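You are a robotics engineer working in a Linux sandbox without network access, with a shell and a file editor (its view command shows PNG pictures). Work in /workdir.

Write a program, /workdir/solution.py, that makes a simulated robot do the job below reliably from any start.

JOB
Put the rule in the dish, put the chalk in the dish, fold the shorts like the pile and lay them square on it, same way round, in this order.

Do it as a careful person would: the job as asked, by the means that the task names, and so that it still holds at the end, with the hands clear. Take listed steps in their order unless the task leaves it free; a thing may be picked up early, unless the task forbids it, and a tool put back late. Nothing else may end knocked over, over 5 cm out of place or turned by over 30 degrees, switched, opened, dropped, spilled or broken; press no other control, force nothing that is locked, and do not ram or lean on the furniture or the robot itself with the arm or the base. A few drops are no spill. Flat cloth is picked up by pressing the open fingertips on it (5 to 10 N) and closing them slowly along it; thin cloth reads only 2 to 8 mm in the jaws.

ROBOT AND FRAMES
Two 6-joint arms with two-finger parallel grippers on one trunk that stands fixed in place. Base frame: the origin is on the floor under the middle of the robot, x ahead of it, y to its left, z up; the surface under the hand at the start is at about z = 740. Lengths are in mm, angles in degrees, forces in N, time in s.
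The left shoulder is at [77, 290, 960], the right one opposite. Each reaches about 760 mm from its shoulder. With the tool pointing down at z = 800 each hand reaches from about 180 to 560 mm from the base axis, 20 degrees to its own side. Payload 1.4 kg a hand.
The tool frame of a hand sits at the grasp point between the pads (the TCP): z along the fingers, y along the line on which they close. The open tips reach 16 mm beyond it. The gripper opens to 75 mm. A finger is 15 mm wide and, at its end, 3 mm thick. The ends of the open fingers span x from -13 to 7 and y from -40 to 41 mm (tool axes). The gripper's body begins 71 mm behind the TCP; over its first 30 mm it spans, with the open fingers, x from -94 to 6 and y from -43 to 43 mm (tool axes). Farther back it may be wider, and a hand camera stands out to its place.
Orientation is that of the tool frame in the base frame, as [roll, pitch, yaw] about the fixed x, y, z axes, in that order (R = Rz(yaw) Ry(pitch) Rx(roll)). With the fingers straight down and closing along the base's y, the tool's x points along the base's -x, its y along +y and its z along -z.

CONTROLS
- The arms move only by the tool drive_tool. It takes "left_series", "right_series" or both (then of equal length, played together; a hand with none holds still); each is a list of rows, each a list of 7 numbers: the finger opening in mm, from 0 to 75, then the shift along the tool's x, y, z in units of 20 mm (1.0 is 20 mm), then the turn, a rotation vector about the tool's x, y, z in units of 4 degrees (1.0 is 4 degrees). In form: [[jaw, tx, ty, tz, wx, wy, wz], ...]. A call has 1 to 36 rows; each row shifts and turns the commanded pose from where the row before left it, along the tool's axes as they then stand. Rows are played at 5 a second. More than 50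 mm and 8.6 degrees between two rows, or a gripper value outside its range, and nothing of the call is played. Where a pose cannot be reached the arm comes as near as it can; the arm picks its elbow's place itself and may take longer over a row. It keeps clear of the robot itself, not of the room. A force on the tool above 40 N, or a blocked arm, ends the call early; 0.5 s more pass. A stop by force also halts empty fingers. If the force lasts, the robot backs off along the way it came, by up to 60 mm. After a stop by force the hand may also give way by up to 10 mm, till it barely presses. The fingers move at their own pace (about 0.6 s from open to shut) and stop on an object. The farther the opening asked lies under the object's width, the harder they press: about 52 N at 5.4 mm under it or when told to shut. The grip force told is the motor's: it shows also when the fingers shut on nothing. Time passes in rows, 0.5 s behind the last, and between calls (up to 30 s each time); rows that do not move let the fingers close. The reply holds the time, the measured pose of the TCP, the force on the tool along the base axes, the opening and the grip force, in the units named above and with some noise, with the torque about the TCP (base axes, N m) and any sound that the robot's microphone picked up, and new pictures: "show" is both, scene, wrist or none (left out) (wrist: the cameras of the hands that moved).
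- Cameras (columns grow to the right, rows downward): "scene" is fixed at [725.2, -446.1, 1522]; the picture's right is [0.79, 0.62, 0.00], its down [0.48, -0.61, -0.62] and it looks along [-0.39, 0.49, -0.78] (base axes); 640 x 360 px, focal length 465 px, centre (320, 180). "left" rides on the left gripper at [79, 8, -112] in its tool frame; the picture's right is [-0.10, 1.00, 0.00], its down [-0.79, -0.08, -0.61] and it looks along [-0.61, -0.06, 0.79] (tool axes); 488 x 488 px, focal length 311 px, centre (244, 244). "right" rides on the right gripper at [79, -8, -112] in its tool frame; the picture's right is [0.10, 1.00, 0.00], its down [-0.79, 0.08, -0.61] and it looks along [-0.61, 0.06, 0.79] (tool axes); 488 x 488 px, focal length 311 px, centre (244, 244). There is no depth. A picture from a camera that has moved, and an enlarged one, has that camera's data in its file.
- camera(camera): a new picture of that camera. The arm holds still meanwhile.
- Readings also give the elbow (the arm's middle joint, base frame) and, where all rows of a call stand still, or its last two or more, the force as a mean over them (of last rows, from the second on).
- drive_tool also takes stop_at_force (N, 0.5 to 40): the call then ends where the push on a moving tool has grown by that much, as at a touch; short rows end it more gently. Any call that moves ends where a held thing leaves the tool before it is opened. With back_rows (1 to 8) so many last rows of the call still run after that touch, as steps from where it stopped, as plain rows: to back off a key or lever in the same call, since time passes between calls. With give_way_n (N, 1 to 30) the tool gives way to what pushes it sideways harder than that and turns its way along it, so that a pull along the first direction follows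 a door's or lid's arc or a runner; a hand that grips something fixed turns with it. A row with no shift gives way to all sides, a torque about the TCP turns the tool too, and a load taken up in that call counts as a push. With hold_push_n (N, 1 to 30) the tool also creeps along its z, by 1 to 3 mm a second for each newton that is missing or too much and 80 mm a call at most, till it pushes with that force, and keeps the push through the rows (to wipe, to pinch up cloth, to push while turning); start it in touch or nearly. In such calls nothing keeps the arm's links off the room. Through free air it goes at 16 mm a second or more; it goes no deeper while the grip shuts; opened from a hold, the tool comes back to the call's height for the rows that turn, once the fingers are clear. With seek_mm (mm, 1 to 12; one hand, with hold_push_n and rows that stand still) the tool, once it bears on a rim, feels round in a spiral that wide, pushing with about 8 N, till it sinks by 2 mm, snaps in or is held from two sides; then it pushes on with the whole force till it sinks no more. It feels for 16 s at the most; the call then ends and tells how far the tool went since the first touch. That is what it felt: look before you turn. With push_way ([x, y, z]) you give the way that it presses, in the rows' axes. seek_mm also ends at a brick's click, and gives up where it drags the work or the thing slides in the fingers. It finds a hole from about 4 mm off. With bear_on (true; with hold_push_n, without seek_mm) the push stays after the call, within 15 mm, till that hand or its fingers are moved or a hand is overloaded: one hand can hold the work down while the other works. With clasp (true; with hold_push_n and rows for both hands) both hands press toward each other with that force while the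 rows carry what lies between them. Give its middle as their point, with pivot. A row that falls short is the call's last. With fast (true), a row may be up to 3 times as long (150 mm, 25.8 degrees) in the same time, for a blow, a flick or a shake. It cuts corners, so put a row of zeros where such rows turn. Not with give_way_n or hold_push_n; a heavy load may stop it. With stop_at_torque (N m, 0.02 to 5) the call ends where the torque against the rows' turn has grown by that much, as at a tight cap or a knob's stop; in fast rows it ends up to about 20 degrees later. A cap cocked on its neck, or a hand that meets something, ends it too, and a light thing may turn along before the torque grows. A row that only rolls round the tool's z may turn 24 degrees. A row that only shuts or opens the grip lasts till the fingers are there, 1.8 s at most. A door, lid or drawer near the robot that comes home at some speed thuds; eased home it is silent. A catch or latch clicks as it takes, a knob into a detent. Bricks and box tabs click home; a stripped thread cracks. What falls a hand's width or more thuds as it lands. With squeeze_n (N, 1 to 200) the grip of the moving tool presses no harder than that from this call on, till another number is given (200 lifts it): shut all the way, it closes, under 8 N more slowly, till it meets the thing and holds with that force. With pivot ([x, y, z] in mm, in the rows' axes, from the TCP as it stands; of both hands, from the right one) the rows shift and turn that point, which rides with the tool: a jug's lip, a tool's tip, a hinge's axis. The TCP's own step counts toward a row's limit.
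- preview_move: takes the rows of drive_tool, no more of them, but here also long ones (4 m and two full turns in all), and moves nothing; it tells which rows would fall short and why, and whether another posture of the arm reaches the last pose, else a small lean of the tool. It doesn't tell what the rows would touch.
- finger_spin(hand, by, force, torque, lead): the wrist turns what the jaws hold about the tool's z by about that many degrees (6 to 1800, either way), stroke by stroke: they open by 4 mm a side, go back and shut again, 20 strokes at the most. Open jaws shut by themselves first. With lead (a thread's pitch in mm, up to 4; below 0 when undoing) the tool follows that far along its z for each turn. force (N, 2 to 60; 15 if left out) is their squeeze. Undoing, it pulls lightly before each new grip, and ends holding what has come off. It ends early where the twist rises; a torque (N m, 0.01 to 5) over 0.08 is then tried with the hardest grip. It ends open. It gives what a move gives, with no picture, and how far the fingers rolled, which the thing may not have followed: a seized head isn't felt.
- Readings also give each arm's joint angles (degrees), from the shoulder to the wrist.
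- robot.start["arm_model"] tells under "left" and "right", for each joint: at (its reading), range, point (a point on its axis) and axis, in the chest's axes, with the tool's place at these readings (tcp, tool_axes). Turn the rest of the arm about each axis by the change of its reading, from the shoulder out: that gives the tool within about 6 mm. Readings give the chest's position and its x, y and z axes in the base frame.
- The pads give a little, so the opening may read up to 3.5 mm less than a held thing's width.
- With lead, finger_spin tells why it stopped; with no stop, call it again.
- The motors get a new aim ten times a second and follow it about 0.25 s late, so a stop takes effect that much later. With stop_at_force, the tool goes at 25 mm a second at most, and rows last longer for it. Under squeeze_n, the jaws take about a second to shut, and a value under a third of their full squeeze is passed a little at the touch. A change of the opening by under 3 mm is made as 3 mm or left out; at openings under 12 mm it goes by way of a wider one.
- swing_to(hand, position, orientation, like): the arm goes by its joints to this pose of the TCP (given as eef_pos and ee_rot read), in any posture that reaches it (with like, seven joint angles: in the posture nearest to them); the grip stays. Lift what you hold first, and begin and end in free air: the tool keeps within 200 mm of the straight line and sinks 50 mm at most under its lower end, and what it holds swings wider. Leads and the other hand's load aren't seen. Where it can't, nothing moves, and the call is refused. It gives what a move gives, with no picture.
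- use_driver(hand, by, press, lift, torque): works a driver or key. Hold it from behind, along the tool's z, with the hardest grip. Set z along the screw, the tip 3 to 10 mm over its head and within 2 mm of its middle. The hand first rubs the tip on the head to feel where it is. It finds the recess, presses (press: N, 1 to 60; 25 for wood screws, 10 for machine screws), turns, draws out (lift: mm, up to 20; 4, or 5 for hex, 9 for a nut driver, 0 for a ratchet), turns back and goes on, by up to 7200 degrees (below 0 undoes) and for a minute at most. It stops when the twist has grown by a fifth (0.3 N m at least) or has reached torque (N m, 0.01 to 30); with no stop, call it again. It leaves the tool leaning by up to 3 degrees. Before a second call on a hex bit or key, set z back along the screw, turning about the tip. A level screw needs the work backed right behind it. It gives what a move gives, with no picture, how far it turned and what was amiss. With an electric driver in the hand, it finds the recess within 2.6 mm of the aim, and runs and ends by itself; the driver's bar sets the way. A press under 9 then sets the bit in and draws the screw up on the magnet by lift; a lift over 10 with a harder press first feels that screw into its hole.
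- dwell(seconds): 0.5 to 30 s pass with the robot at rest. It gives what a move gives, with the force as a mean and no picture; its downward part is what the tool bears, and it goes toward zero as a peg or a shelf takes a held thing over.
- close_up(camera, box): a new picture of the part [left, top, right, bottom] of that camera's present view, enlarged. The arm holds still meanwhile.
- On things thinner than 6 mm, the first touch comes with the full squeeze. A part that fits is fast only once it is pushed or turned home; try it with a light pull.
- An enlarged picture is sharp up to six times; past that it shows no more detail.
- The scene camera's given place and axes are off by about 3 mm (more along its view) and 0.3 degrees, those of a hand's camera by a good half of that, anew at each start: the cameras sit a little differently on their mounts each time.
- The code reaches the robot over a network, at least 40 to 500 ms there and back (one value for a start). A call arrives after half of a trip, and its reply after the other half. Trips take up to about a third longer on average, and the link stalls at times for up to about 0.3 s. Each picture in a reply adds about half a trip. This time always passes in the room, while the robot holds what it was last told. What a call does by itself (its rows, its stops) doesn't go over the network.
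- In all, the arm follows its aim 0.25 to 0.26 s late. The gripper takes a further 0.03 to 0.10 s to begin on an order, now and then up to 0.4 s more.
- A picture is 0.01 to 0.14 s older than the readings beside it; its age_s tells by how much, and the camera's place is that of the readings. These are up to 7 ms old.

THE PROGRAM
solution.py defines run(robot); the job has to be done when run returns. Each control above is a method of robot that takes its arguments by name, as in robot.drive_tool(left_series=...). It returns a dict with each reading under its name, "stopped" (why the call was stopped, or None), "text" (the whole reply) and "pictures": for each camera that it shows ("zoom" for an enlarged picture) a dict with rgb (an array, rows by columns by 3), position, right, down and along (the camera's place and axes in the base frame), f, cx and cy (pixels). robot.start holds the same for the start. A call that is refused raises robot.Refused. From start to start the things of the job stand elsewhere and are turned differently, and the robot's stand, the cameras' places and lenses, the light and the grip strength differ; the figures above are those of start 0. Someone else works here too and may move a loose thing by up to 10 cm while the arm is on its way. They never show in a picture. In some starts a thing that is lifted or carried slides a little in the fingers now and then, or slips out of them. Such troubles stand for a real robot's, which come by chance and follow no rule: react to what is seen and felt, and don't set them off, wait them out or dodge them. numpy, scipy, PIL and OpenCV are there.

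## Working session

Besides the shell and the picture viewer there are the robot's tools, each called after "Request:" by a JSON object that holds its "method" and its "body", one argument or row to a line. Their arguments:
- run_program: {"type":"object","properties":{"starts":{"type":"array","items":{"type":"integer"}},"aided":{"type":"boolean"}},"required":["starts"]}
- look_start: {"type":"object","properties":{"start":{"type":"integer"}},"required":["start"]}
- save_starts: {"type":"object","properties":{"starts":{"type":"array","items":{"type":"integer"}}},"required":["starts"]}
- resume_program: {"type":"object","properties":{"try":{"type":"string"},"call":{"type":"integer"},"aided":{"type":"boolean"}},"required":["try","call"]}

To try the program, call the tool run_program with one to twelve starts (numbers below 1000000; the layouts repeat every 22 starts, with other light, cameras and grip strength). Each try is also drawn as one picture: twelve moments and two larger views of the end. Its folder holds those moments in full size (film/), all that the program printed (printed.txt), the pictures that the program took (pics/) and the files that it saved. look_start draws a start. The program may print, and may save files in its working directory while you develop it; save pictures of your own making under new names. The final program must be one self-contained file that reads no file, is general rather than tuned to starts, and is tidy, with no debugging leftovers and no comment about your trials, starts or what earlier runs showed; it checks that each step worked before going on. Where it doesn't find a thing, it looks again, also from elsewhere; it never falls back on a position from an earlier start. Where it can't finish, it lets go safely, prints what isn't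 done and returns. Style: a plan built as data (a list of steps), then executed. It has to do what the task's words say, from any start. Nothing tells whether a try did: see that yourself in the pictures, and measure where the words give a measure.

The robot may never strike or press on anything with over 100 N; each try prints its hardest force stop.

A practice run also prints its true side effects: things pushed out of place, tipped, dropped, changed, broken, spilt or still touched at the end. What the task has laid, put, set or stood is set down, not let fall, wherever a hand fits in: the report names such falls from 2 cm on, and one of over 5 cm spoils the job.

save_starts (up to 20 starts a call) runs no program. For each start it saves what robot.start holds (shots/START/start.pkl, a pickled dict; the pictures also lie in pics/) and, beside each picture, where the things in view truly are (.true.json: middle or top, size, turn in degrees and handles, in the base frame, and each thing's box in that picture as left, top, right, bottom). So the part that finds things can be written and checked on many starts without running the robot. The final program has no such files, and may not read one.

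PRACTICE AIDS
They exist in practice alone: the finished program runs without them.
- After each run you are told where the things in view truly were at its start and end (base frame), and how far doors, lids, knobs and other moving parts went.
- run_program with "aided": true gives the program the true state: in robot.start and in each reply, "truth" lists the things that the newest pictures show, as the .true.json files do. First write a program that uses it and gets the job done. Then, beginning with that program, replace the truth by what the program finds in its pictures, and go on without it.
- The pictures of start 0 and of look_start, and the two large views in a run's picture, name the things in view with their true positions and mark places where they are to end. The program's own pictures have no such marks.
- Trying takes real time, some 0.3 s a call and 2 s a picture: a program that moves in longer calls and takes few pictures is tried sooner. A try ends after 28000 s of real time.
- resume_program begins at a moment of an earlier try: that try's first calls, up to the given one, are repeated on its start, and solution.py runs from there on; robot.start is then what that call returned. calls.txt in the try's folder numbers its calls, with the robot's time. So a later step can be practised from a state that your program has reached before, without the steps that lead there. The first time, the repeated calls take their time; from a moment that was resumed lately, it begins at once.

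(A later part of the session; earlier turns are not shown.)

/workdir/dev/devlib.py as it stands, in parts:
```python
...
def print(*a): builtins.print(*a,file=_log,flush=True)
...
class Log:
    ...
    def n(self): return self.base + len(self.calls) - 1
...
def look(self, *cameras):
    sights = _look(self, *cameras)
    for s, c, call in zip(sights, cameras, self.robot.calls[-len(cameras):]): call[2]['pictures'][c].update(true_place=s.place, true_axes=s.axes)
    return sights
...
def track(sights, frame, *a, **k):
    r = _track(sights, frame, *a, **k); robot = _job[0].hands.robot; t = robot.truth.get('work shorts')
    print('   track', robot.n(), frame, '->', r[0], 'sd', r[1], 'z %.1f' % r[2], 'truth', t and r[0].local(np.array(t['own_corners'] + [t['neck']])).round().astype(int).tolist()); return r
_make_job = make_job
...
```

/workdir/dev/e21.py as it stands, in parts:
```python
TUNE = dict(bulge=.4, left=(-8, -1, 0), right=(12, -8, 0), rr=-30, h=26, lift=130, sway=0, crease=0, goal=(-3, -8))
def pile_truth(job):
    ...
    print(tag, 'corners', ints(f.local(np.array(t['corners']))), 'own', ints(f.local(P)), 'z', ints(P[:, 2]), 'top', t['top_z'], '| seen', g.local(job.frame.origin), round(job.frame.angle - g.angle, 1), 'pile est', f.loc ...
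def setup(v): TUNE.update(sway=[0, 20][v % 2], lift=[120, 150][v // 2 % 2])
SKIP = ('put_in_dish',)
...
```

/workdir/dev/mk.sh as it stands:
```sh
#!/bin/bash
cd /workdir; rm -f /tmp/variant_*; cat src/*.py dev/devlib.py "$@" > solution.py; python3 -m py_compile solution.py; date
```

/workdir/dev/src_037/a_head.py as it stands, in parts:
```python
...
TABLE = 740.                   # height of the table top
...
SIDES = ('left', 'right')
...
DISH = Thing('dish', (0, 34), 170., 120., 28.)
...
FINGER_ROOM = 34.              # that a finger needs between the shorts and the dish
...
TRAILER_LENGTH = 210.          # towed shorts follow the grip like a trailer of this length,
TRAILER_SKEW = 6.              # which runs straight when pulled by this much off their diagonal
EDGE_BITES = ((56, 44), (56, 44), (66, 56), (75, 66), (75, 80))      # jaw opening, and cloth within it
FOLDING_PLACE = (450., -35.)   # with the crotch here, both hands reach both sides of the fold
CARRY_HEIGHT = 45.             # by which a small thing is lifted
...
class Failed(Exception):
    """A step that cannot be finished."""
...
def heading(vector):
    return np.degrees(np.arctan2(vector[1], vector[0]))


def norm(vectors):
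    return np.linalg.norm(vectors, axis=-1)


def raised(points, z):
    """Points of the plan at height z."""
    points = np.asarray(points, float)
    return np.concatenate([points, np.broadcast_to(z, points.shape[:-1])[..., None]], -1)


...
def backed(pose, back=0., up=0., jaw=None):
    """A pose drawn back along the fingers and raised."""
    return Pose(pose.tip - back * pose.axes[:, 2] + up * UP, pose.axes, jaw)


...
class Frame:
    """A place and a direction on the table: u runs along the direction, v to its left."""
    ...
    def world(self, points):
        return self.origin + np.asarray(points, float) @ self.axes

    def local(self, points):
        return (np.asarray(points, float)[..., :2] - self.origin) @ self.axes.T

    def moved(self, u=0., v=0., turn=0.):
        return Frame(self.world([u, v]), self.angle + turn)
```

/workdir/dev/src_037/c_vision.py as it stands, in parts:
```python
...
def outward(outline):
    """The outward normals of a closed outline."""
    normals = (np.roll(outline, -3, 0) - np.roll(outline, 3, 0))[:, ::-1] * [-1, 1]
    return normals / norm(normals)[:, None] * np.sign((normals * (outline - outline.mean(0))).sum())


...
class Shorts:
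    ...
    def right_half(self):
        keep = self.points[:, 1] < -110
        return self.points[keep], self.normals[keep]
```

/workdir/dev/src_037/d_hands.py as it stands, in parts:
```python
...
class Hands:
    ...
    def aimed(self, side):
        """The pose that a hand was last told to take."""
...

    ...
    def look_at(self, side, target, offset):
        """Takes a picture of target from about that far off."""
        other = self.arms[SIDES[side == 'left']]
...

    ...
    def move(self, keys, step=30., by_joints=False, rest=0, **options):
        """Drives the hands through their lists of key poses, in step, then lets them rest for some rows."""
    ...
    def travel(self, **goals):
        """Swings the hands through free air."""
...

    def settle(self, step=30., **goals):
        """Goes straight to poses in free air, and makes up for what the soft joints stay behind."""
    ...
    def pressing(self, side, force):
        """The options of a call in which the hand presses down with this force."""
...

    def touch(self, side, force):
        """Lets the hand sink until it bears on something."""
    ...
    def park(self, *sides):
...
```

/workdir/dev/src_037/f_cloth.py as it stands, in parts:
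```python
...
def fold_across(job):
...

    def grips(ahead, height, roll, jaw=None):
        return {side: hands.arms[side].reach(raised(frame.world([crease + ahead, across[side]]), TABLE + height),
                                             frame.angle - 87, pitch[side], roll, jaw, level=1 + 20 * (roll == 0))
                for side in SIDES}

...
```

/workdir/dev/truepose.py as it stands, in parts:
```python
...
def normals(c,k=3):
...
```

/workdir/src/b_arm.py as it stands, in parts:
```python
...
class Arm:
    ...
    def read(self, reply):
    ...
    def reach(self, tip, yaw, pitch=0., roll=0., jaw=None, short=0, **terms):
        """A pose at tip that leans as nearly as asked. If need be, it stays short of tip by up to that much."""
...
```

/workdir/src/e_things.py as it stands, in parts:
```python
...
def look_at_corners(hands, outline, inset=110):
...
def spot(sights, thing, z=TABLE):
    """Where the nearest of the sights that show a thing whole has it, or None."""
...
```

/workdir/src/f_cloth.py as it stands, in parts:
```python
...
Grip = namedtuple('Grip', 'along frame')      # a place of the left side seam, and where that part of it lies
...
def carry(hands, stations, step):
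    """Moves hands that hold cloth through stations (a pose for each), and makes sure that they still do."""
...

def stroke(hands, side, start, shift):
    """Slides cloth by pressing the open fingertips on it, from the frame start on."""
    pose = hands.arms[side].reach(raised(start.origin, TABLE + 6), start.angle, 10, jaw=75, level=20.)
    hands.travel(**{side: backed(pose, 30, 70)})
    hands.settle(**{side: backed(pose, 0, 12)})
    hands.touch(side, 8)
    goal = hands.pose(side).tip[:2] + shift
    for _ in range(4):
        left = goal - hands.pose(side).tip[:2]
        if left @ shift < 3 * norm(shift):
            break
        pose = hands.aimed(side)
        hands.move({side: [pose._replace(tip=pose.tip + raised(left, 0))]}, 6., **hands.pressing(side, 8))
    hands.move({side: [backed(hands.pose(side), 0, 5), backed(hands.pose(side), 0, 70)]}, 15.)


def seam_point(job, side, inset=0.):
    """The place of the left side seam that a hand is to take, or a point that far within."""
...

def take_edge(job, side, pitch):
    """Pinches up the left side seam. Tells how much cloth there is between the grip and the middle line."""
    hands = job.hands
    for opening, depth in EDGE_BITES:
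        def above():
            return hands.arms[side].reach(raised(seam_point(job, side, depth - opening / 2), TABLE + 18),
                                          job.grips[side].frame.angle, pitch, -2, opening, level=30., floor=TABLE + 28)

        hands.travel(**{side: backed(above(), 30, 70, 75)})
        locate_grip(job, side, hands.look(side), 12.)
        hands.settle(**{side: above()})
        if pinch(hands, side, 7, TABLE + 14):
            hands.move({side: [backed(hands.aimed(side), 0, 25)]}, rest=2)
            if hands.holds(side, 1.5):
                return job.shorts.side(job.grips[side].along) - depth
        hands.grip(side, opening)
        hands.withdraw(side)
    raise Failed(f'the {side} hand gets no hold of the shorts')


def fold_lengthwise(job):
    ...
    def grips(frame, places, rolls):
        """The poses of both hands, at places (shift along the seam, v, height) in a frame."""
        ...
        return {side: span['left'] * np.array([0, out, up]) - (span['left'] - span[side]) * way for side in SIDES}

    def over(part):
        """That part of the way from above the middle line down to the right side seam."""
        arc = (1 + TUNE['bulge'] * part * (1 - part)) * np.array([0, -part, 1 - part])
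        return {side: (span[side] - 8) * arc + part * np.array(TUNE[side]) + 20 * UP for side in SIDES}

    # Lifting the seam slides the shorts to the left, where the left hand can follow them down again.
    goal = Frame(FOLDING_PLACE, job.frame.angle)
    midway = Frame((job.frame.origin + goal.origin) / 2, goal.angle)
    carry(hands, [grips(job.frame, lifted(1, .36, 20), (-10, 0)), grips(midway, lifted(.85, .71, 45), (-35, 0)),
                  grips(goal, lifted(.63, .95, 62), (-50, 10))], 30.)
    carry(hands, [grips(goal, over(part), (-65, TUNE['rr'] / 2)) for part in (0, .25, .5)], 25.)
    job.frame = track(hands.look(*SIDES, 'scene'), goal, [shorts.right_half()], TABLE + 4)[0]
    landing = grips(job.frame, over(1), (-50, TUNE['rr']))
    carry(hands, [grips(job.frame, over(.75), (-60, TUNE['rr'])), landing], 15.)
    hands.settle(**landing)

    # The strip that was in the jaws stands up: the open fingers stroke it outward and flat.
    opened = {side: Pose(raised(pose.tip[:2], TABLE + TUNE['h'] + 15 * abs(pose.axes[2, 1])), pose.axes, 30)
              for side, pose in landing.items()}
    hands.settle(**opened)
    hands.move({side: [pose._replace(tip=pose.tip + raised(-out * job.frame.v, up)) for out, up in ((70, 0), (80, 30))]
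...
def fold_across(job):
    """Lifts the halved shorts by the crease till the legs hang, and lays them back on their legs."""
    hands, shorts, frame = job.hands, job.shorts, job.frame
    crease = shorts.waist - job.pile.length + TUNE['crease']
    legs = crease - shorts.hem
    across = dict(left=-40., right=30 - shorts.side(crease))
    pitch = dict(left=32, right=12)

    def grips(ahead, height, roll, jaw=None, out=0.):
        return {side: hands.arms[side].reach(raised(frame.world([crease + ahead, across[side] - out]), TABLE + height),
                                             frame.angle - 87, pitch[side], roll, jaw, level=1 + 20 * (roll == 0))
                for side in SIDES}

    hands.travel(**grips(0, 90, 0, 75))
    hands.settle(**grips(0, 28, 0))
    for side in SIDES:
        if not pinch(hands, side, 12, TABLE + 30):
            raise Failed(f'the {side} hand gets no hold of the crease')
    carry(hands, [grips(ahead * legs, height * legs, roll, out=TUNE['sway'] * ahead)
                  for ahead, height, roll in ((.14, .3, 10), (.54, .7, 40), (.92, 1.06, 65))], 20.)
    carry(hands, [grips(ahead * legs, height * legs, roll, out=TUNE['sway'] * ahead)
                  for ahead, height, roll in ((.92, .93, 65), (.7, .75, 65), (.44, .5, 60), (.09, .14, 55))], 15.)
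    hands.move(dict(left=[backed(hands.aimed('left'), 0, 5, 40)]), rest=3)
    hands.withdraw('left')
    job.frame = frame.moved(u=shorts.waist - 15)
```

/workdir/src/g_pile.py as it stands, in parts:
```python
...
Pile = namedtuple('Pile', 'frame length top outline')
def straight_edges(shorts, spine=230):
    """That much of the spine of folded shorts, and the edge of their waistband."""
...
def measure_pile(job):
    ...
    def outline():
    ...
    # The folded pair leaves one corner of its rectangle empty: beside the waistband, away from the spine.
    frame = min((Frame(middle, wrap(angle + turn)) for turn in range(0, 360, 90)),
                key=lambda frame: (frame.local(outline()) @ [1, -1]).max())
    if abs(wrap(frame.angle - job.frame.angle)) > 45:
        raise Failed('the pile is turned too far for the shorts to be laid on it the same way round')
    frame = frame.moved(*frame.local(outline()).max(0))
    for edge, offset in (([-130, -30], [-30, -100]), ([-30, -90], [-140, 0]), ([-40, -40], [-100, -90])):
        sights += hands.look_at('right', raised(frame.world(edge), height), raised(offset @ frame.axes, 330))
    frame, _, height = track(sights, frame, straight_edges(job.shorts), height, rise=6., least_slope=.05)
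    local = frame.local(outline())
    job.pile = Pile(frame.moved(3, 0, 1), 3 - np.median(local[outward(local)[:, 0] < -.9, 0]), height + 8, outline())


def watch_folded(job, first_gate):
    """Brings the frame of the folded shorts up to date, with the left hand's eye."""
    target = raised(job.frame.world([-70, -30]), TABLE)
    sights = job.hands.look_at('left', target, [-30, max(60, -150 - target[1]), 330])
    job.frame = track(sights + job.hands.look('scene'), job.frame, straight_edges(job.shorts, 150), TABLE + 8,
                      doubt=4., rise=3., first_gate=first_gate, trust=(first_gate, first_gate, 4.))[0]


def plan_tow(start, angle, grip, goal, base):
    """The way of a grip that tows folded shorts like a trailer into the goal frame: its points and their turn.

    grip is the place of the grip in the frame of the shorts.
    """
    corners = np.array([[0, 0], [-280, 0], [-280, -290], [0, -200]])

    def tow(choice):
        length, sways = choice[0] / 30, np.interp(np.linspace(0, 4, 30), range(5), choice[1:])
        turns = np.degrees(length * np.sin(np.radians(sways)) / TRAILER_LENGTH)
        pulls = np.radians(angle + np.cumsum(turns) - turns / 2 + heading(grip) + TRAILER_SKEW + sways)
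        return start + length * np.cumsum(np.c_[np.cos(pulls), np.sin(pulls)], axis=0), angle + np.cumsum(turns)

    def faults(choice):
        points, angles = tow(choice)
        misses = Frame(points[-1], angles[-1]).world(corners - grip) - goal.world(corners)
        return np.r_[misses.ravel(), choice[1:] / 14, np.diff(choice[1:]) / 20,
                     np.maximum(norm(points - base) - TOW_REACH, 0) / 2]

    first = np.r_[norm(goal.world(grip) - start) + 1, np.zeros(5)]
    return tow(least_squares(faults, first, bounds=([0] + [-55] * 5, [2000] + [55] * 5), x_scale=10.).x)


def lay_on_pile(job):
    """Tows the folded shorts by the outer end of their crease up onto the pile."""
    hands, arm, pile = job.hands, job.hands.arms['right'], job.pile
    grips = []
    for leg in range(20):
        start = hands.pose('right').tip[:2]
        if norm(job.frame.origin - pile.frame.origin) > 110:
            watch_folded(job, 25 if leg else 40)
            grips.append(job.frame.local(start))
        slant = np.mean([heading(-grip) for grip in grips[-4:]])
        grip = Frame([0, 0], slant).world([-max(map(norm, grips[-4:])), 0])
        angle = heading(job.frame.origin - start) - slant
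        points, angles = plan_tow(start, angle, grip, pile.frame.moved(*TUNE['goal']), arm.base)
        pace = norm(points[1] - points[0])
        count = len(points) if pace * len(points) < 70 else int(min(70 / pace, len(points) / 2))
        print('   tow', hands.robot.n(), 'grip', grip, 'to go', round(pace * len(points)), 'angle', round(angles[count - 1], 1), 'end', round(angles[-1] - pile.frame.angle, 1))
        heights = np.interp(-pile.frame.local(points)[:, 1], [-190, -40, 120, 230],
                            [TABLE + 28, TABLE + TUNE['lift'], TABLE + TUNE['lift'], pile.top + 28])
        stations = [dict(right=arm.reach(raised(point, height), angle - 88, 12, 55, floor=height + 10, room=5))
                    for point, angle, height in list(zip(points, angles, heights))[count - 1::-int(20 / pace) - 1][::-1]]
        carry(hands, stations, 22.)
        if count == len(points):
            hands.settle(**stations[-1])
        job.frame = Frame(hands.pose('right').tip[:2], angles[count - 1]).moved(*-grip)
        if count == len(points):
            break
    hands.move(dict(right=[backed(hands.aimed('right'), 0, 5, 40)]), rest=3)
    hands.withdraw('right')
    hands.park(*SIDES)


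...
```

View /workdir/view/s.png

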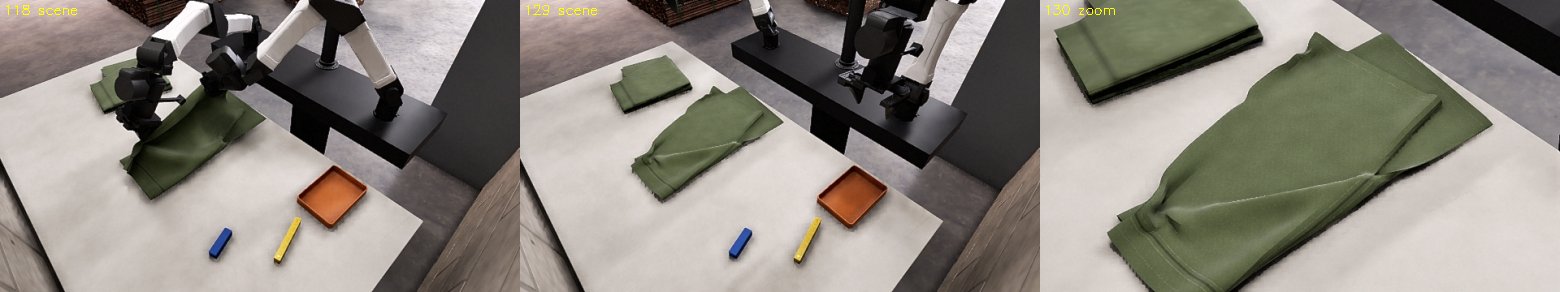

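```bash
cd /workdir && python3 - <<'E'
p='src/f_cloth.py'; s=open(p).read()
a=s.index('def stroke('); b=s.index('def take_edge')
s=s[:a]+'''def stroke(hands, start, shift):
    """Slides cloth by pressing the open fingertips of the left hand on it, from the frame start on."""
    pose = hands.arms['left'].reach(raised(start.origin, TABLE + 6), start.angle, 10, jaw=75, level=20.)
    hands.travel(left=backed(pose, 30, 70))
    hands.settle(left=backed(pose, 0, 12))
    hands.touch('left', 8)
    goal = hands.pose('left').tip[:2] + shift
    for _ in range(4):
        rest = goal - hands.pose('left').tip[:2]
        if rest @ shift < 3 * norm(shift):
            break
        pose = hands.aimed('left')
        hands.move(dict(left=[pose._replace(tip=pose.tip + raised(rest, 0))]), 6., **hands.pressing('left', 8))
    hands.move(dict(left=[backed(hands.pose('left'), 0, 5), backed(hands.pose('left'), 0, 70)]), 15.)


def seam_place(job, side, inset=0.):
    """The frame at the place of the left side seam that a hand is to take, or that far within."""
    along, frame = job.grips[side]
    return frame.moved(along, job.shorts.side(along) - inset)


def locate_grip(job, side, sights, off):
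    """Fits the frame of a grip to the corner of the shorts that it belongs to, which is off by about that much."""
    shorts, (along, frame) = job.shorts, job.grips[side]
    near = norm(shorts.points - [along, shorts.side(along)]) < 150
    frame = track(sights, frame, [(shorts.points[near], shorts.normals[near])], TABLE + 4, first_gate=off + 15,
                  trust=(off, off, off / 6))[0]
    job.grips[side] = Grip(along, frame)


def beyond_reach(job):
    """How far the shorts have to come back for the right hand to reach its place with level fingertips."""
    place = seam_place(job, 'right', 12)
    for back in range(0, 300, 5):
        lean = job.hands.arms['right'].lean(raised(place.world([-back, 0]), TABLE + 18), place.angle, 30, -2,
                                            level=30., floor=TABLE + 28)
        if lean and lean[1] <= 0:
            return back
    raise Failed('the shorts lie out of reach')


def gap_to_dish(job):
    """How far the dish stands from the place of the left hand."""
    corners = np.array([[1, 1], [1, -1], [-1, -1], [-1, 1]]) * [DISH.length / 2, DISH.width / 2]
    rim = job.places[DISH].world(np.linspace(corners, np.roll(corners, 1, 0), 40).reshape(-1, 2))
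    rim = seam_place(job, 'left').local(rim)
    return rim[np.abs(rim[:, 0]) < 25, 1].min(initial=np.inf)


def make_room(job):
    """Finds the shorts anew, and slides them till both hands can get at their left side seam."""
    hands, shorts = job.hands, job.shorts
    along = dict(left=shorts.hem + 55, right=shorts.waist - 72)
    hands.park('left')
    for _ in range(7):
        sights = look_at_corners(hands, job.frame.world(shorts.points))
        job.frame = track(sights, job.frame, [(shorts.points, shorts.normals)], TABLE + 4, first_gate=110)[0]
        job.places[DISH] = spot(sights, DISH) or job.places[DISH]
        for side in SIDES:
            job.grips[side] = Grip(along[side], job.frame)
            locate_grip(job, side, sights, 30.)
        back, gap = beyond_reach(job), gap_to_dish(job)
        print('   need', back, gap, job.grips)
        if back:
            along['right'] = shorts.waist - TUNE['far']
            stroke(hands, job.frame.moved(*TUNE['at']), -min(.6 * back + 10, 80) * job.frame.u)
        elif gap < FINGER_ROOM:
            stroke(hands, seam_place(job, 'left', 62), (gap - FINGER_ROOM - 12) * job.frame.v)
        else:
            return
    raise Failed('the hands find no room at the side of the shorts')


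'''+s[b:]
s=s.replace('''            return hands.arms[side].reach(raised(seam_point(job, side, depth - opening / 2), TABLE + 18),
                                          job.grips[side].frame.angle, pitch, -2, opening, level=30., floor=TABLE + 28)
''','''            place = seam_place(job, side, depth - opening / 2)
            return hands.arms[side].reach(raised(place.origin, TABLE + 18), place.angle, pitch, -2, opening,
                                          level=30., floor=TABLE + 28)
''')
s=s.replace('''    goal = Frame(FOLDING_PLACE, job.frame.angle)
    midway = Frame((job.frame.origin + goal.origin) / 2, goal.angle)
''','''    goal = Frame(*FOLDING_PLACE)
    midway = Frame((job.frame.origin + goal.origin) / 2, (job.frame.angle + goal.angle) / 2)
''')
s=s.replace("goal, [shorts.right_half()], TABLE + 4)[0]","goal, [shorts.right_half()], TABLE + 4, first_gate=70)[0]")
s=s.replace("landing = grips(job.frame, over(1), (-50, TUNE['rr']))","landing = grips(job.frame, over(1), (TUNE['lr'], TUNE['rr']))")
s=s.replace('''    across = dict(left=-40., right=30 - shorts.side(crease))
''','''    places = dict(left=(crease + TUNE['skew'], -40.), right=(crease - TUNE['skew'], 30 - shorts.side(crease)))
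''')
s=s.replace('''    def grips(ahead, height, roll, jaw=None, out=0.):
        return {side: hands.arms[side].reach(raised(frame.world([crease + ahead, across[side] - out]), TABLE + height),
''','''    def grips(ahead, height, roll, jaw=None):
        return {side: hands.arms[side].reach(raised(frame.moved(u=ahead).world(places[side]), TABLE + height),
''')
s=s.replace(", out=TUNE['sway'] * ahead","")
s=s.replace('''    job.frame = frame.moved(u=shorts.waist - 15)
''','''    # A first short pull takes up the slack for the tow.
    pose = hands.aimed('right')
    carry(hands, [dict(right=pose._replace(tip=pose.tip + raised([-20, -20] @ frame.axes, 0)))], 15.)
    job.frame = frame.moved(shorts.waist - 25, -20)
''')
open(p,'w').write(s)

p='src/a_head.py'; s=open(p).read()
s=s.replace("FOLDING_PLACE = (450., -35.)   # with the crotch here, both hands reach both sides of the fold","FOLDING_PLACE = (445, -28), -5     # with the crotch here and so turned, both hands reach both sides of the fold")
s=s.replace("TRAILER_SKEW = 6.              # which runs straight when pulled by this much off their diagonal\n","TRAILER_SKEW = 6.              # which runs straight when pulled by this much off their diagonal,\nTRAILER_CLIMB = -6.            # and turns by this much as it climbs the pile\n")
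open(p,'w').write(s)

p='src/g_pile.py'; s=open(p).read()
s=s.replace("frame, _, height = track(sights, frame, straight_edges(job.shorts), height, rise=6., least_slope=.05)","frame, _, height = track(sights, frame, straight_edges(job.shorts), height - 4, rise=1.5, least_slope=.05)")
s=s.replace('''    local = frame.local(outline())
    job.pile = Pile(frame.moved(3, 0, 1), 3 - np.median(local[outward(local)[:, 0] < -.9, 0]), height + 8, outline())''','''    local = frame.local(outline())
    job.pile = Pile(frame.moved(3, 0, 1), 3 - np.median(local[outward(local)[:, 0] < -.9, 0]), height + 11, outline())''')
a=s.index('def watch_folded'); b=s.index('def plan_tow')
s=s[:a]+'''def watch_folded(job, slant, sure):
    """Brings the frame of the towed shorts up to date. They swing more than they stretch along their diagonal."""
    hands, diagonal = job.hands, Frame([0, 0], slant)
    target, base = raised(job.frame.world([-50, -60]), TABLE), hands.arms['left'].base
    place = base + (target[:2] - base) * min(560 / norm(target[:2] - base), .9)
    sights = hands.look_at('left', target, raised(place - target[:2], 340)) + hands.look('scene')
    edges = [tuple(map(diagonal.local, edge)) for edge in straight_edges(job.shorts, 150)]
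    job.frame = track(sights, job.frame.moved(turn=slant), edges, TABLE + 9, doubt=4., rise=3.,
                      trust=(sure, 40., 5.))[0].moved(turn=-slant)


'''+s[b:]
s=s.replace('''    corners = np.array([[0, 0], [-280, 0], [-280, -290], [0, -200]])
''','''    corners = np.array([[0, 0], [-280, 0], [-280, -290], [0, -200]])
    climb = np.diff(np.interp(np.linspace(goal.local(start)[1], grip[1], 31), [-160, -20], [TRAILER_CLIMB, 0]))
''')
s=s.replace("turns = np.degrees(length * np.sin(np.radians(sways)) / TRAILER_LENGTH)","turns = climb + np.degrees(length * np.sin(np.radians(sways)) / TRAILER_LENGTH)")
a=s.index("    grips = []\n"); b=s.index("        pace = norm")
s=s[:a]+'''    grips = []
    slant = heading(-job.frame.local(hands.pose('right').tip))
    for _ in range(20):
        start, height = np.split(hands.pose('right').tip, [2])
        if norm(job.frame.origin - pile.frame.origin) > 110:
            watch_folded(job, slant, 8. if grips else 40.)
            if height < TABLE + 45 or not grips:
                grips.append(job.frame.local(start))
        slant = heading(-np.mean(grips, 0))
        grip = Frame([0, 0], slant).world([-norm(np.mean(grips, 0)) - 4, 0])
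        angle = heading(job.frame.origin - start) - slant
        points, angles = plan_tow(start, angle, grip, pile.frame.moved(*TUNE['goal']), arm.base)
'''+s[b:]
s=s.replace('''        job.frame = Frame(hands.pose('right').tip[:2], angles[count - 1]).moved(*-grip)
''','''        tip = hands.pose('right').tip
        drawn_up = max(tip[2] - TABLE - 50, 0) / 2      # lifted cloth spans less ground
        job.frame = Frame(tip[:2], angles[count - 1]).moved(*grip * (drawn_up / norm(grip) - 1))
''')
open(p,'w').write(s)

p='dev/e21.py'; s=open(p).read()
s=s.replace("lift=130, sway=0, crease=0, goal=(-3, -8))","lift=95, skew=0, crease=0, goal=(-3, -4), far=96, at=(-30, 75), lr=-56)")
s=s.replace("def setup(v): TUNE.update(sway=[0, 20][v % 2], lift=[120, 150][v // 2 % 2])","def setup(v): TUNE.update(skew=[4, 9][v % 2])")
open(p,'w').write(s)

p='dev/devlib.py'; s=open(p).read()
s=s.replace('''    print('   track', robot.n(), frame, '->', r[0], 'sd', r[1], 'z %.1f' % r[2], 'truth', t and r[0].local(np.array(t['own_corners'] + [t['neck']])).round().astype(int).tolist()); return r''','''    print('   track', robot.n(), frame, '->', r[0], 'sd', r[1], 'z %.1f' % r[2], 'truth', t and r[0].local(np.array(t['own_corners'] + [t['neck']])).round().astype(int).tolist()); return r''')
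open(p,'w').write(s)
E
sed -n '/^def lay_on_pile/,/^def locate_on/p' src/g_pile.py; dev/mk.sh dev/e21.py
```

```text
def lay_on_pile(job):
    """Tows the folded shorts by the outer end of their crease up onto the pile."""
    hands, arm, pile = job.hands, job.hands.arms['right'], job.pile
    grips = []
    slant = heading(-job.frame.local(hands.pose('right').tip))
    for _ in range(20):
        start, height = np.split(hands.pose('right').tip, [2])
        if norm(job.frame.origin - pile.frame.origin) > 110:
            watch_folded(job, slant, 8. if grips else 40.)
            if height < TABLE + 45 or not grips:
                grips.append(job.frame.local(start))
        slant = heading(-np.mean(grips, 0))
        grip = Frame([0, 0], slant).world([-norm(np.mean(grips, 0)) - 4, 0])
        angle = heading(job.frame.origin - start) - slant
        points, angles = plan_tow(start, angle, grip, pile.frame.moved(*TUNE['goal']), arm.base)
        pace = norm(points[1] - points[0])
        count = len(points) if pace * len(points) < 70 else int(min(70 / pace, len(points) / 2))
        print('   tow', hands.robot.n(), 'grip', grip, 'to go', round(pace * len(points)), 'angle', round(angles[count - 1], 1), 'end', round(angles[-1] - pile.frame.angle, 1))
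        heights = np.interp(-pile.frame.local(points)[:, 1], [-190, -40, 120, 230],
                            [TABLE + 28, TABLE + TUNE['lift'], TABLE + TUNE['lift'], pile.top + 28])
        stations = [dict(right=arm.reach(raised(point, height), angle - 88, 12, 55, floor=height + 10, room=5))
                    for point, angle, height in list(zip(points, angles, heights))[count - 1::-int(20 / pace) - 1][::-1]]
        carry(hands, stations, 22.)
        if count == len(points):
            hands.settle(**stations[-1])
        tip = hands.pose('right').tip
        drawn_up = max(tip[2] - TABLE - 50, 0) / 2      # lifted cloth spans less ground
        job.frame = Frame(tip[:2], angles[count - 1]).moved(*grip * (drawn_up / norm(grip) - 1))
        if count == len(points):
            break
    hands.move(dict(right=[backed(hands.aimed('right'), 0, 5, 40)]), rest=3)
    hands.withdraw('right')
    hands.park(*SIDES)


def locate_on_pile(job):
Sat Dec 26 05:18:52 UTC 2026
```

Request:
{"method": "run_program", "body": {
  "starts": [18,13,8,12,6,5,19,10,3,46,16,21],
  "aided": true
}}

```text
start 18: the program ran to its end; ended at 498 s after 283 calls; force stops 0; side effects: none; picture: runs/039_start18/film.png
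truly, at the start (base frame, mm): rule middle [530.0, 338.0, 751.0], turned 17.0 degrees; crew dish top [345.0, 335.0, 744.0], turned -91.0 degrees; chalk middle [656.0, 228.0, 751.0], turned -162.0 degrees; work shorts middle [518.0, -110.0, 743.0], its own corners (two of the hem, then the upper outer ends) [[309.0, 227.0, 746.0], [253.0, -405.0, 746.0], [741.0, -328.0, 747.0], [775.0, 63.0, 751.0]], the middle of its top edge [759.0, -131.0, 742.0], 100% lying open; dish middle [345.0, 335.0, 754.0], turned -91.0 degrees
truly, at the end (base frame, mm): rule middle [530.0, 338.0, 751.0], turned 17.0 degrees; crew dish top [345.0, 335.0, 744.0], turned -91.0 degrees; chalk middle [656.0, 228.0, 751.0], turned -162.0 degrees; work shorts middle [475.0, -569.0, 789.0], its own corners (two of the hem, then the upper outer ends) [[403.0, -669.0, 773.0], [476.0, -594.0, 773.0], [627.0, -677.0, 772.0], [616.0, -633.0, 810.0]], the middle of its top edge [658.0, -480.0, 772.0], 30% lying open; dish middle [345.0, 335.0, 754.0], turned -91.0 degrees; folded shorts middle [489.0, -597.0, 764.0], turned -97.0 degrees; folded shorts middle [472.0, -589.0, 748.0], turned -100.0 degrees

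start 13: the program ran to its end; ended at 434 s after 245 calls; force stops 0; side effects: none; picture: runs/039_start13/film.png
truly, at the start (base frame, mm): rule middle [511.0, 176.0, 751.0], turned -79.0 degrees; crew dish top [379.0, 224.0, 744.0], turned -97.0 degrees; chalk middle [648.0, 224.0, 751.0], turned 158.0 degrees; work shorts middle [518.0, -210.0, 743.0], its own corners (two of the hem, then the upper outer ends) [[309.0, 127.0, 746.0], [253.0, -505.0, 746.0], [741.0, -429.0, 747.0], [775.0, -37.0, 751.0]], the middle of its top edge [759.0, -231.0, 742.0], 100% lying open; dish middle [379.0, 224.0, 754.0], turned -97.0 degrees
truly, at the end (base frame, mm): rule middle [511.0, 176.0, 751.0], turned -79.0 degrees; crew dish top [379.0, 224.0, 744.0], turned -97.0 degrees; chalk middle [648.0, 224.0, 751.0], turned 158.0 degrees; work shorts middle [457.0, -724.0, 783.0], its own corners (two of the hem, then the upper outer ends) [[477.0, -775.0, 774.0], [525.0, -902.0, 766.0], [624.0, -758.0, 772.0], [609.0, -764.0, 792.0]], the middle of its top edge [599.0, -573.0, 794.0], 31% lying open; dish middle [379.0, 224.0, 754.0], turned -97.0 degrees; folded shorts middle [472.0, -729.0, 764.0], turned -91.0 degrees; folded shorts middle [452.0, -730.0, 748.0], turned -93.0 degrees

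start 8: the program ran to its end; ended at 435 s after 243 calls; force stops 0; side effects: none; picture: runs/039_start8/film.png
truly, at the start (base frame, mm): rule middle [501.0, 187.0, 751.0], turned -96.0 degrees; crew dish top [354.0, 227.0, 744.0], turned -69.0 degrees; chalk middle [657.0, 239.0, 751.0], turned 46.0 degrees; work shorts middle [518.0, -210.0, 743.0], its own corners (two of the hem, then the upper outer ends) [[309.0, 127.0, 746.0], [253.0, -505.0, 746.0], [741.0, -429.0, 747.0], [775.0, -37.0, 751.0]], the middle of its top edge [759.0, -231.0, 742.0], 100% lying open; dish middle [354.0, 227.0, 754.0], turned -69.0 degrees
truly, at the end (base frame, mm): rule middle [501.0, 187.0, 751.0], turned -96.0 degrees; crew dish top [354.0, 227.0, 744.0], turned -69.0 degrees; chalk middle [657.0, 239.0, 751.0], turned 46.0 degrees; work shorts middle [437.0, -711.0, 787.0], its own corners (two of the hem, then the upper outer ends) [[532.0, -639.0, 773.0], [460.0, -796.0, 773.0], [588.0, -767.0, 775.0], [531.0, -651.0, 811.0]], the middle of its top edge [556.0, -574.0, 778.0], 26% lying open; dish middle [354.0, 227.0, 754.0], turned -69.0 degrees; folded shorts middle [456.0, -750.0, 764.0], turned -89.0 degrees; folded shorts middle [437.0, -753.0, 748.0], turned -91.0 degrees

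start 12: the program ran to its end; ended at 352 s after 225 calls; force stops 0; side effects: none; picture: runs/039_start12/film.png
truly, at the start (base frame, mm): rule middle [494.0, 162.0, 751.0], turned -37.0 degrees; crew dish top [257.0, 96.0, 744.0], turned -90.0 degrees; chalk middle [501.0, 13.0, 751.0], turned 19.0 degrees; work shorts middle [418.0, -310.0, 743.0], its own corners (two of the hem, then the upper outer ends) [[209.0, 27.0, 746.0], [153.0, -605.0, 746.0], [641.0, -529.0, 747.0], [675.0, -137.0, 751.0]], the middle of its top edge [659.0, -331.0, 742.0], 100% lying open; dish middle [257.0, 96.0, 754.0], turned -90.0 degrees
truly, at the end (base frame, mm): rule middle [494.0, 162.0, 751.0], turned -37.0 degrees; crew dish top [257.0, 96.0, 744.0], turned -90.0 degrees; chalk middle [501.0, 13.0, 751.0], turned 19.0 degrees; work shorts middle [403.0, -797.0, 781.0], its own corners (two of the hem, then the upper outer ends) [[392.0, -971.0, 770.0], [412.0, -983.0, 776.0], [551.0, -873.0, 775.0], [537.0, -899.0, 788.0]], the middle of its top edge [588.0, -710.0, 796.0], 32% lying open; folded shorts middle [425.0, -818.0, 764.0], turned -108.0 degrees; folded shorts middle [417.0, -802.0, 748.0], turned -110.0 degrees; dish middle [257.0, 96.0, 754.0], turned -90.0 degrees

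start 6: the program ran to its end; ended at 339 s after 193 calls; force stops 0; side effects: none; picture: runs/039_start6/film.png
truly, at the start (base frame, mm): rule middle [520.0, 220.0, 751.0], turned -138.0 degrees; crew dish top [286.0, 237.0, 744.0], turned -90.0 degrees; chalk middle [699.0, 60.0, 751.0], turned -175.0 degrees; work shorts middle [468.0, -210.0, 743.0], its own corners (two of the hem, then the upper outer ends) [[259.0, 127.0, 746.0], [203.0, -505.0, 746.0], [691.0, -428.0, 747.0], [725.0, -37.0, 751.0]], the middle of its top edge [709.0, -231.0, 742.0], 100% lying open; dish middle [286.0, 237.0, 754.0], turned -90.0 degrees
truly, at the end (base frame, mm): rule middle [520.0, 220.0, 751.0], turned -138.0 degrees; crew dish top [286.0, 237.0, 744.0], turned -90.0 degrees; chalk middle [699.0, 60.0, 751.0], turned -175.0 degrees; work shorts middle [427.0, -711.0, 782.0], its own corners (two of the hem, then the upper outer ends) [[459.0, -790.0, 773.0], [477.0, -881.0, 774.0], [586.0, -775.0, 773.0], [575.0, -778.0, 795.0]], the middle of its top edge [593.0, -587.0, 791.0], 30% lying open; dish middle [286.0, 237.0, 754.0], turned -90.0 degrees; folded shorts middle [446.0, -730.0, 764.0], turned -95.0 degrees; folded shorts middle [427.0, -723.0, 748.0], turned -98.0 degrees

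start 5: the program ran to its end; ended at 407 s after 201 calls; force stops 0; side effects: none; picture: runs/039_start5/film.png
truly, at the start (base frame, mm): rule middle [437.0, 162.0, 751.0], turned -77.0 degrees; crew dish top [287.0, 146.0, 744.0], turned -92.0 degrees; chalk middle [559.0, 124.0, 751.0], turned 128.0 degrees; work shorts middle [468.0, -310.0, 743.0], its own corners (two of the hem, then the upper outer ends) [[259.0, 27.0, 746.0], [203.0, -605.0, 746.0], [691.0, -529.0, 747.0], [725.0, -137.0, 751.0]], the middle of its top edge [709.0, -331.0, 742.0], 100% lying open; dish middle [287.0, 146.0, 754.0], turned -92.0 degrees
truly, at the end (base frame, mm): rule middle [437.0, 162.0, 751.0], turned -77.0 degrees; crew dish top [287.0, 146.0, 744.0], turned -92.0 degrees; chalk middle [559.0, 124.0, 751.0], turned 128.0 degrees; work shorts middle [474.0, -799.0, 782.0], its own corners (two of the hem, then the upper outer ends) [[524.0, -948.0, 773.0], [535.0, -984.0, 765.0], [640.0, -841.0, 776.0], [628.0, -836.0, 801.0]], the middle of its top edge [618.0, -648.0, 784.0], 31% lying open; folded shorts middle [495.0, -812.0, 764.0], turned -82.0 degrees; folded shorts middle [477.0, -812.0, 748.0], turned -84.0 degrees; dish middle [287.0, 146.0, 754.0], turned -92.0 degrees

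start 19: the program ran to its end; ended at 339 s after 199 calls; force stops 0; side effects: none; picture: runs/039_start19/film.png
truly, at the start (base frame, mm): rule middle [486.0, 112.0, 751.0], turned -120.0 degrees; chalk middle [622.0, 16.0, 751.0], turned 125.0 degrees; work shorts middle [418.0, -310.0, 743.0], its own corners (two of the hem, then the upper outer ends) [[209.0, 27.0, 746.0], [153.0, -605.0, 746.0], [641.0, -528.0, 747.0], [675.0, -137.0, 751.0]], the middle of its top edge [659.0, -331.0, 742.0], 100% lying open; dish middle [245.0, 120.0, 754.0], turned -95.0 degrees
truly, at the end (base frame, mm): rule middle [486.0, 112.0, 751.0], turned -120.0 degrees; crew dish top [245.0, 120.0, 744.0], turned -95.0 degrees; chalk middle [622.0, 16.0, 751.0], turned 125.0 degrees; work shorts middle [376.0, -802.0, 782.0], its own corners (two of the hem, then the upper outer ends) [[440.0, -958.0, 772.0], [448.0, -966.0, 783.0], [540.0, -839.0, 773.0], [526.0, -869.0, 789.0]], the middle of its top edge [529.0, -674.0, 793.0], 31% lying open; folded shorts middle [392.0, -803.0, 764.0], turned -88.0 degrees; folded shorts middle [373.0, -806.0, 748.0], turned -91.0 degrees; dish middle [245.0, 120.0, 754.0], turned -95.0 degrees

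start 10: the program ran to its end; ended at 333 s after 196 calls; force stops 0; side effects: none; picture: runs/039_start10/film.png
truly, at the start (base frame, mm): rule middle [484.0, 188.0, 751.0], turned -86.0 degrees; crew dish top [304.0, 177.0, 744.0], turned -68.0 degrees; chalk middle [659.0, 54.0, 751.0], turned -69.0 degrees; work shorts middle [468.0, -260.0, 743.0], its own corners (two of the hem, then the upper outer ends) [[259.0, 77.0, 746.0], [203.0, -555.0, 746.0], [691.0, -479.0, 747.0], [725.0, -87.0, 751.0]], the middle of its top edge [709.0, -281.0, 742.0], 100% lying open; dish middle [304.0, 177.0, 754.0], turned -68.0 degrees
truly, at the end (base frame, mm): rule middle [484.0, 188.0, 751.0], turned -86.0 degrees; crew dish top [304.0, 177.0, 744.0], turned -68.0 degrees; chalk middle [659.0, 54.0, 751.0], turned -69.0 degrees; work shorts middle [505.0, -767.0, 782.0], its own corners (two of the hem, then the upper outer ends) [[567.0, -929.0, 773.0], [586.0, -944.0, 778.0], [669.0, -797.0, 774.0], [659.0, -796.0, 795.0]], the middle of its top edge [634.0, -606.0, 788.0], 31% lying open; folded shorts middle [522.0, -780.0, 764.0], turned -82.0 degrees; dish middle [304.0, 177.0, 754.0], turned -68.0 degrees; folded shorts middle [504.0, -779.0, 748.0], turned -85.0 degrees

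start 3: the program ran to its end; ended at 365 s after 198 calls; force stops 0; side effects: none; picture: runs/039_start3/film.png
truly, at the start (base frame, mm): rule middle [464.0, 37.0, 751.0], turned 145.0 degrees; crew dish top [281.0, 158.0, 744.0], turned -112.0 degrees; chalk middle [546.0, 201.0, 751.0], turned -170.0 degrees; work shorts middle [418.0, -310.0, 743.0], its own corners (two of the hem, then the upper outer ends) [[209.0, 27.0, 746.0], [153.0, -605.0, 746.0], [641.0, -529.0, 747.0], [675.0, -137.0, 751.0]], the middle of its top edge [659.0, -331.0, 742.0], 100% lying open; dish middle [281.0, 158.0, 754.0], turned -112.0 degrees
truly, at the end (base frame, mm): rule middle [464.0, 37.0, 751.0], turned 145.0 degrees; crew dish top [281.0, 158.0, 744.0], turned -112.0 degrees; chalk middle [546.0, 201.0, 751.0], turned -170.0 degrees; work shorts middle [406.0, -804.0, 781.0], its own corners (two of the hem, then the upper outer ends) [[469.0, -959.0, 773.0], [490.0, -972.0, 777.0], [563.0, -851.0, 773.0], [554.0, -850.0, 792.0]], the middle of its top edge [549.0, -658.0, 788.0], 31% lying open; folded shorts middle [414.0, -811.0, 764.0], turned -84.0 degrees; dish middle [281.0, 158.0, 754.0], turned -112.0 degrees; folded shorts middle [395.0, -811.0, 748.0], turned -87.0 degrees

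start 46: the program ran to its end; ended at 371 s after 196 calls; force stops 0; side effects: none; picture: runs/039_start46/film.png
truly, at the start (base frame, mm): rule middle [495.0, 193.0, 751.0], turned -60.0 degrees; crew dish top [293.0, 205.0, 744.0], turned -95.0 degrees; chalk middle [626.0, 181.0, 751.0], turned 99.0 degrees; work shorts middle [468.0, -260.0, 743.0], its own corners (two of the hem, then the upper outer ends) [[259.0, 77.0, 746.0], [203.0, -555.0, 746.0], [691.0, -479.0, 747.0], [725.0, -87.0, 751.0]], the middle of its top edge [709.0, -281.0, 742.0], 100% lying open; dish middle [293.0, 205.0, 754.0], turned -95.0 degrees
truly, at the end (base frame, mm): rule middle [495.0, 193.0, 751.0], turned -60.0 degrees; crew dish top [293.0, 205.0, 744.0], turned -95.0 degrees; chalk middle [626.0, 181.0, 751.0], turned 99.0 degrees; work shorts middle [459.0, -745.0, 784.0], its own corners (two of the hem, then the upper outer ends) [[465.0, -783.0, 774.0], [534.0, -919.0, 771.0], [623.0, -779.0, 773.0], [610.0, -781.0, 794.0]], the middle of its top edge [593.0, -590.0, 789.0], 30% lying open; dish middle [293.0, 205.0, 754.0], turned -95.0 degrees; folded shorts middle [474.0, -754.0, 764.0], turned -83.0 degrees; folded shorts middle [456.0, -753.0, 748.0], turned -86.0 degrees

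start 16: the program ran to its end; ended at 383 s after 196 calls; force stops 0; side effects: none; picture: runs/039_start16/film.png
truly, at the start (base frame, mm): rule middle [488.0, 181.0, 751.0], turned 59.0 degrees; crew dish top [339.0, 175.0, 744.0], turned -100.0 degrees; chalk middle [604.0, 141.0, 751.0], turned 16.0 degrees; work shorts middle [468.0, -260.0, 743.0], its own corners (two of the hem, then the upper outer ends) [[259.0, 77.0, 746.0], [203.0, -555.0, 746.0], [691.0, -479.0, 747.0], [725.0, -87.0, 751.0]], the middle of its top edge [709.0, -281.0, 742.0], 100% lying open; dish middle [339.0, 175.0, 754.0], turned -100.0 degrees
truly, at the end (base frame, mm): rule middle [488.0, 181.0, 751.0], turned 59.0 degrees; crew dish top [339.0, 175.0, 744.0], turned -100.0 degrees; chalk middle [604.0, 141.0, 751.0], turned 16.0 degrees; work shorts middle [450.0, -752.0, 782.0], its own corners (two of the hem, then the upper outer ends) [[498.0, -911.0, 773.0], [515.0, -930.0, 773.0], [600.0, -816.0, 774.0], [591.0, -813.0, 794.0]], the middle of its top edge [604.0, -622.0, 784.0], 31% lying open; folded shorts middle [456.0, -772.0, 764.0], turned -96.0 degrees; folded shorts middle [438.0, -764.0, 748.0], turned -99.0 degrees; dish middle [339.0, 175.0, 754.0], turned -100.0 degrees

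start 21: the program ran to its end; ended at 332 s after 174 calls; force stops 0; side effects: crew shorts is still touched; picture: runs/039_start21/film.png
truly, at the start (base frame, mm): rule middle [522.0, 95.0, 751.0], turned 63.0 degrees; crew dish top [313.0, 167.0, 744.0], turned -86.0 degrees; chalk middle [537.0, 212.0, 751.0], turned -61.0 degrees; work shorts middle [468.0, -260.0, 743.0], its own corners (two of the hem, then the upper outer ends) [[259.0, 77.0, 746.0], [203.0, -555.0, 746.0], [691.0, -479.0, 747.0], [725.0, -87.0, 751.0]], the middle of its top edge [709.0, -281.0, 742.0], 100% lying open; dish middle [313.0, 167.0, 754.0], turned -86.0 degrees
truly, at the end (base frame, mm): rule middle [522.0, 95.0, 751.0], turned 63.0 degrees; crew dish top [313.0, 167.0, 744.0], turned -86.0 degrees; chalk middle [537.0, 212.0, 751.0], turned -61.0 degrees; work shorts middle [492.0, -619.0, 774.0], its own corners (two of the hem, then the upper outer ends) [[518.0, -652.0, 773.0], [571.0, -634.0, 774.0], [659.0, -565.0, 745.0], [648.0, -578.0, 768.0]], the middle of its top edge [536.0, -424.0, 756.0], 27% lying open; folded shorts middle [460.0, -787.0, 764.0], turned -85.0 degrees; folded shorts middle [442.0, -787.0, 748.0], turned -88.0 degrees
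```

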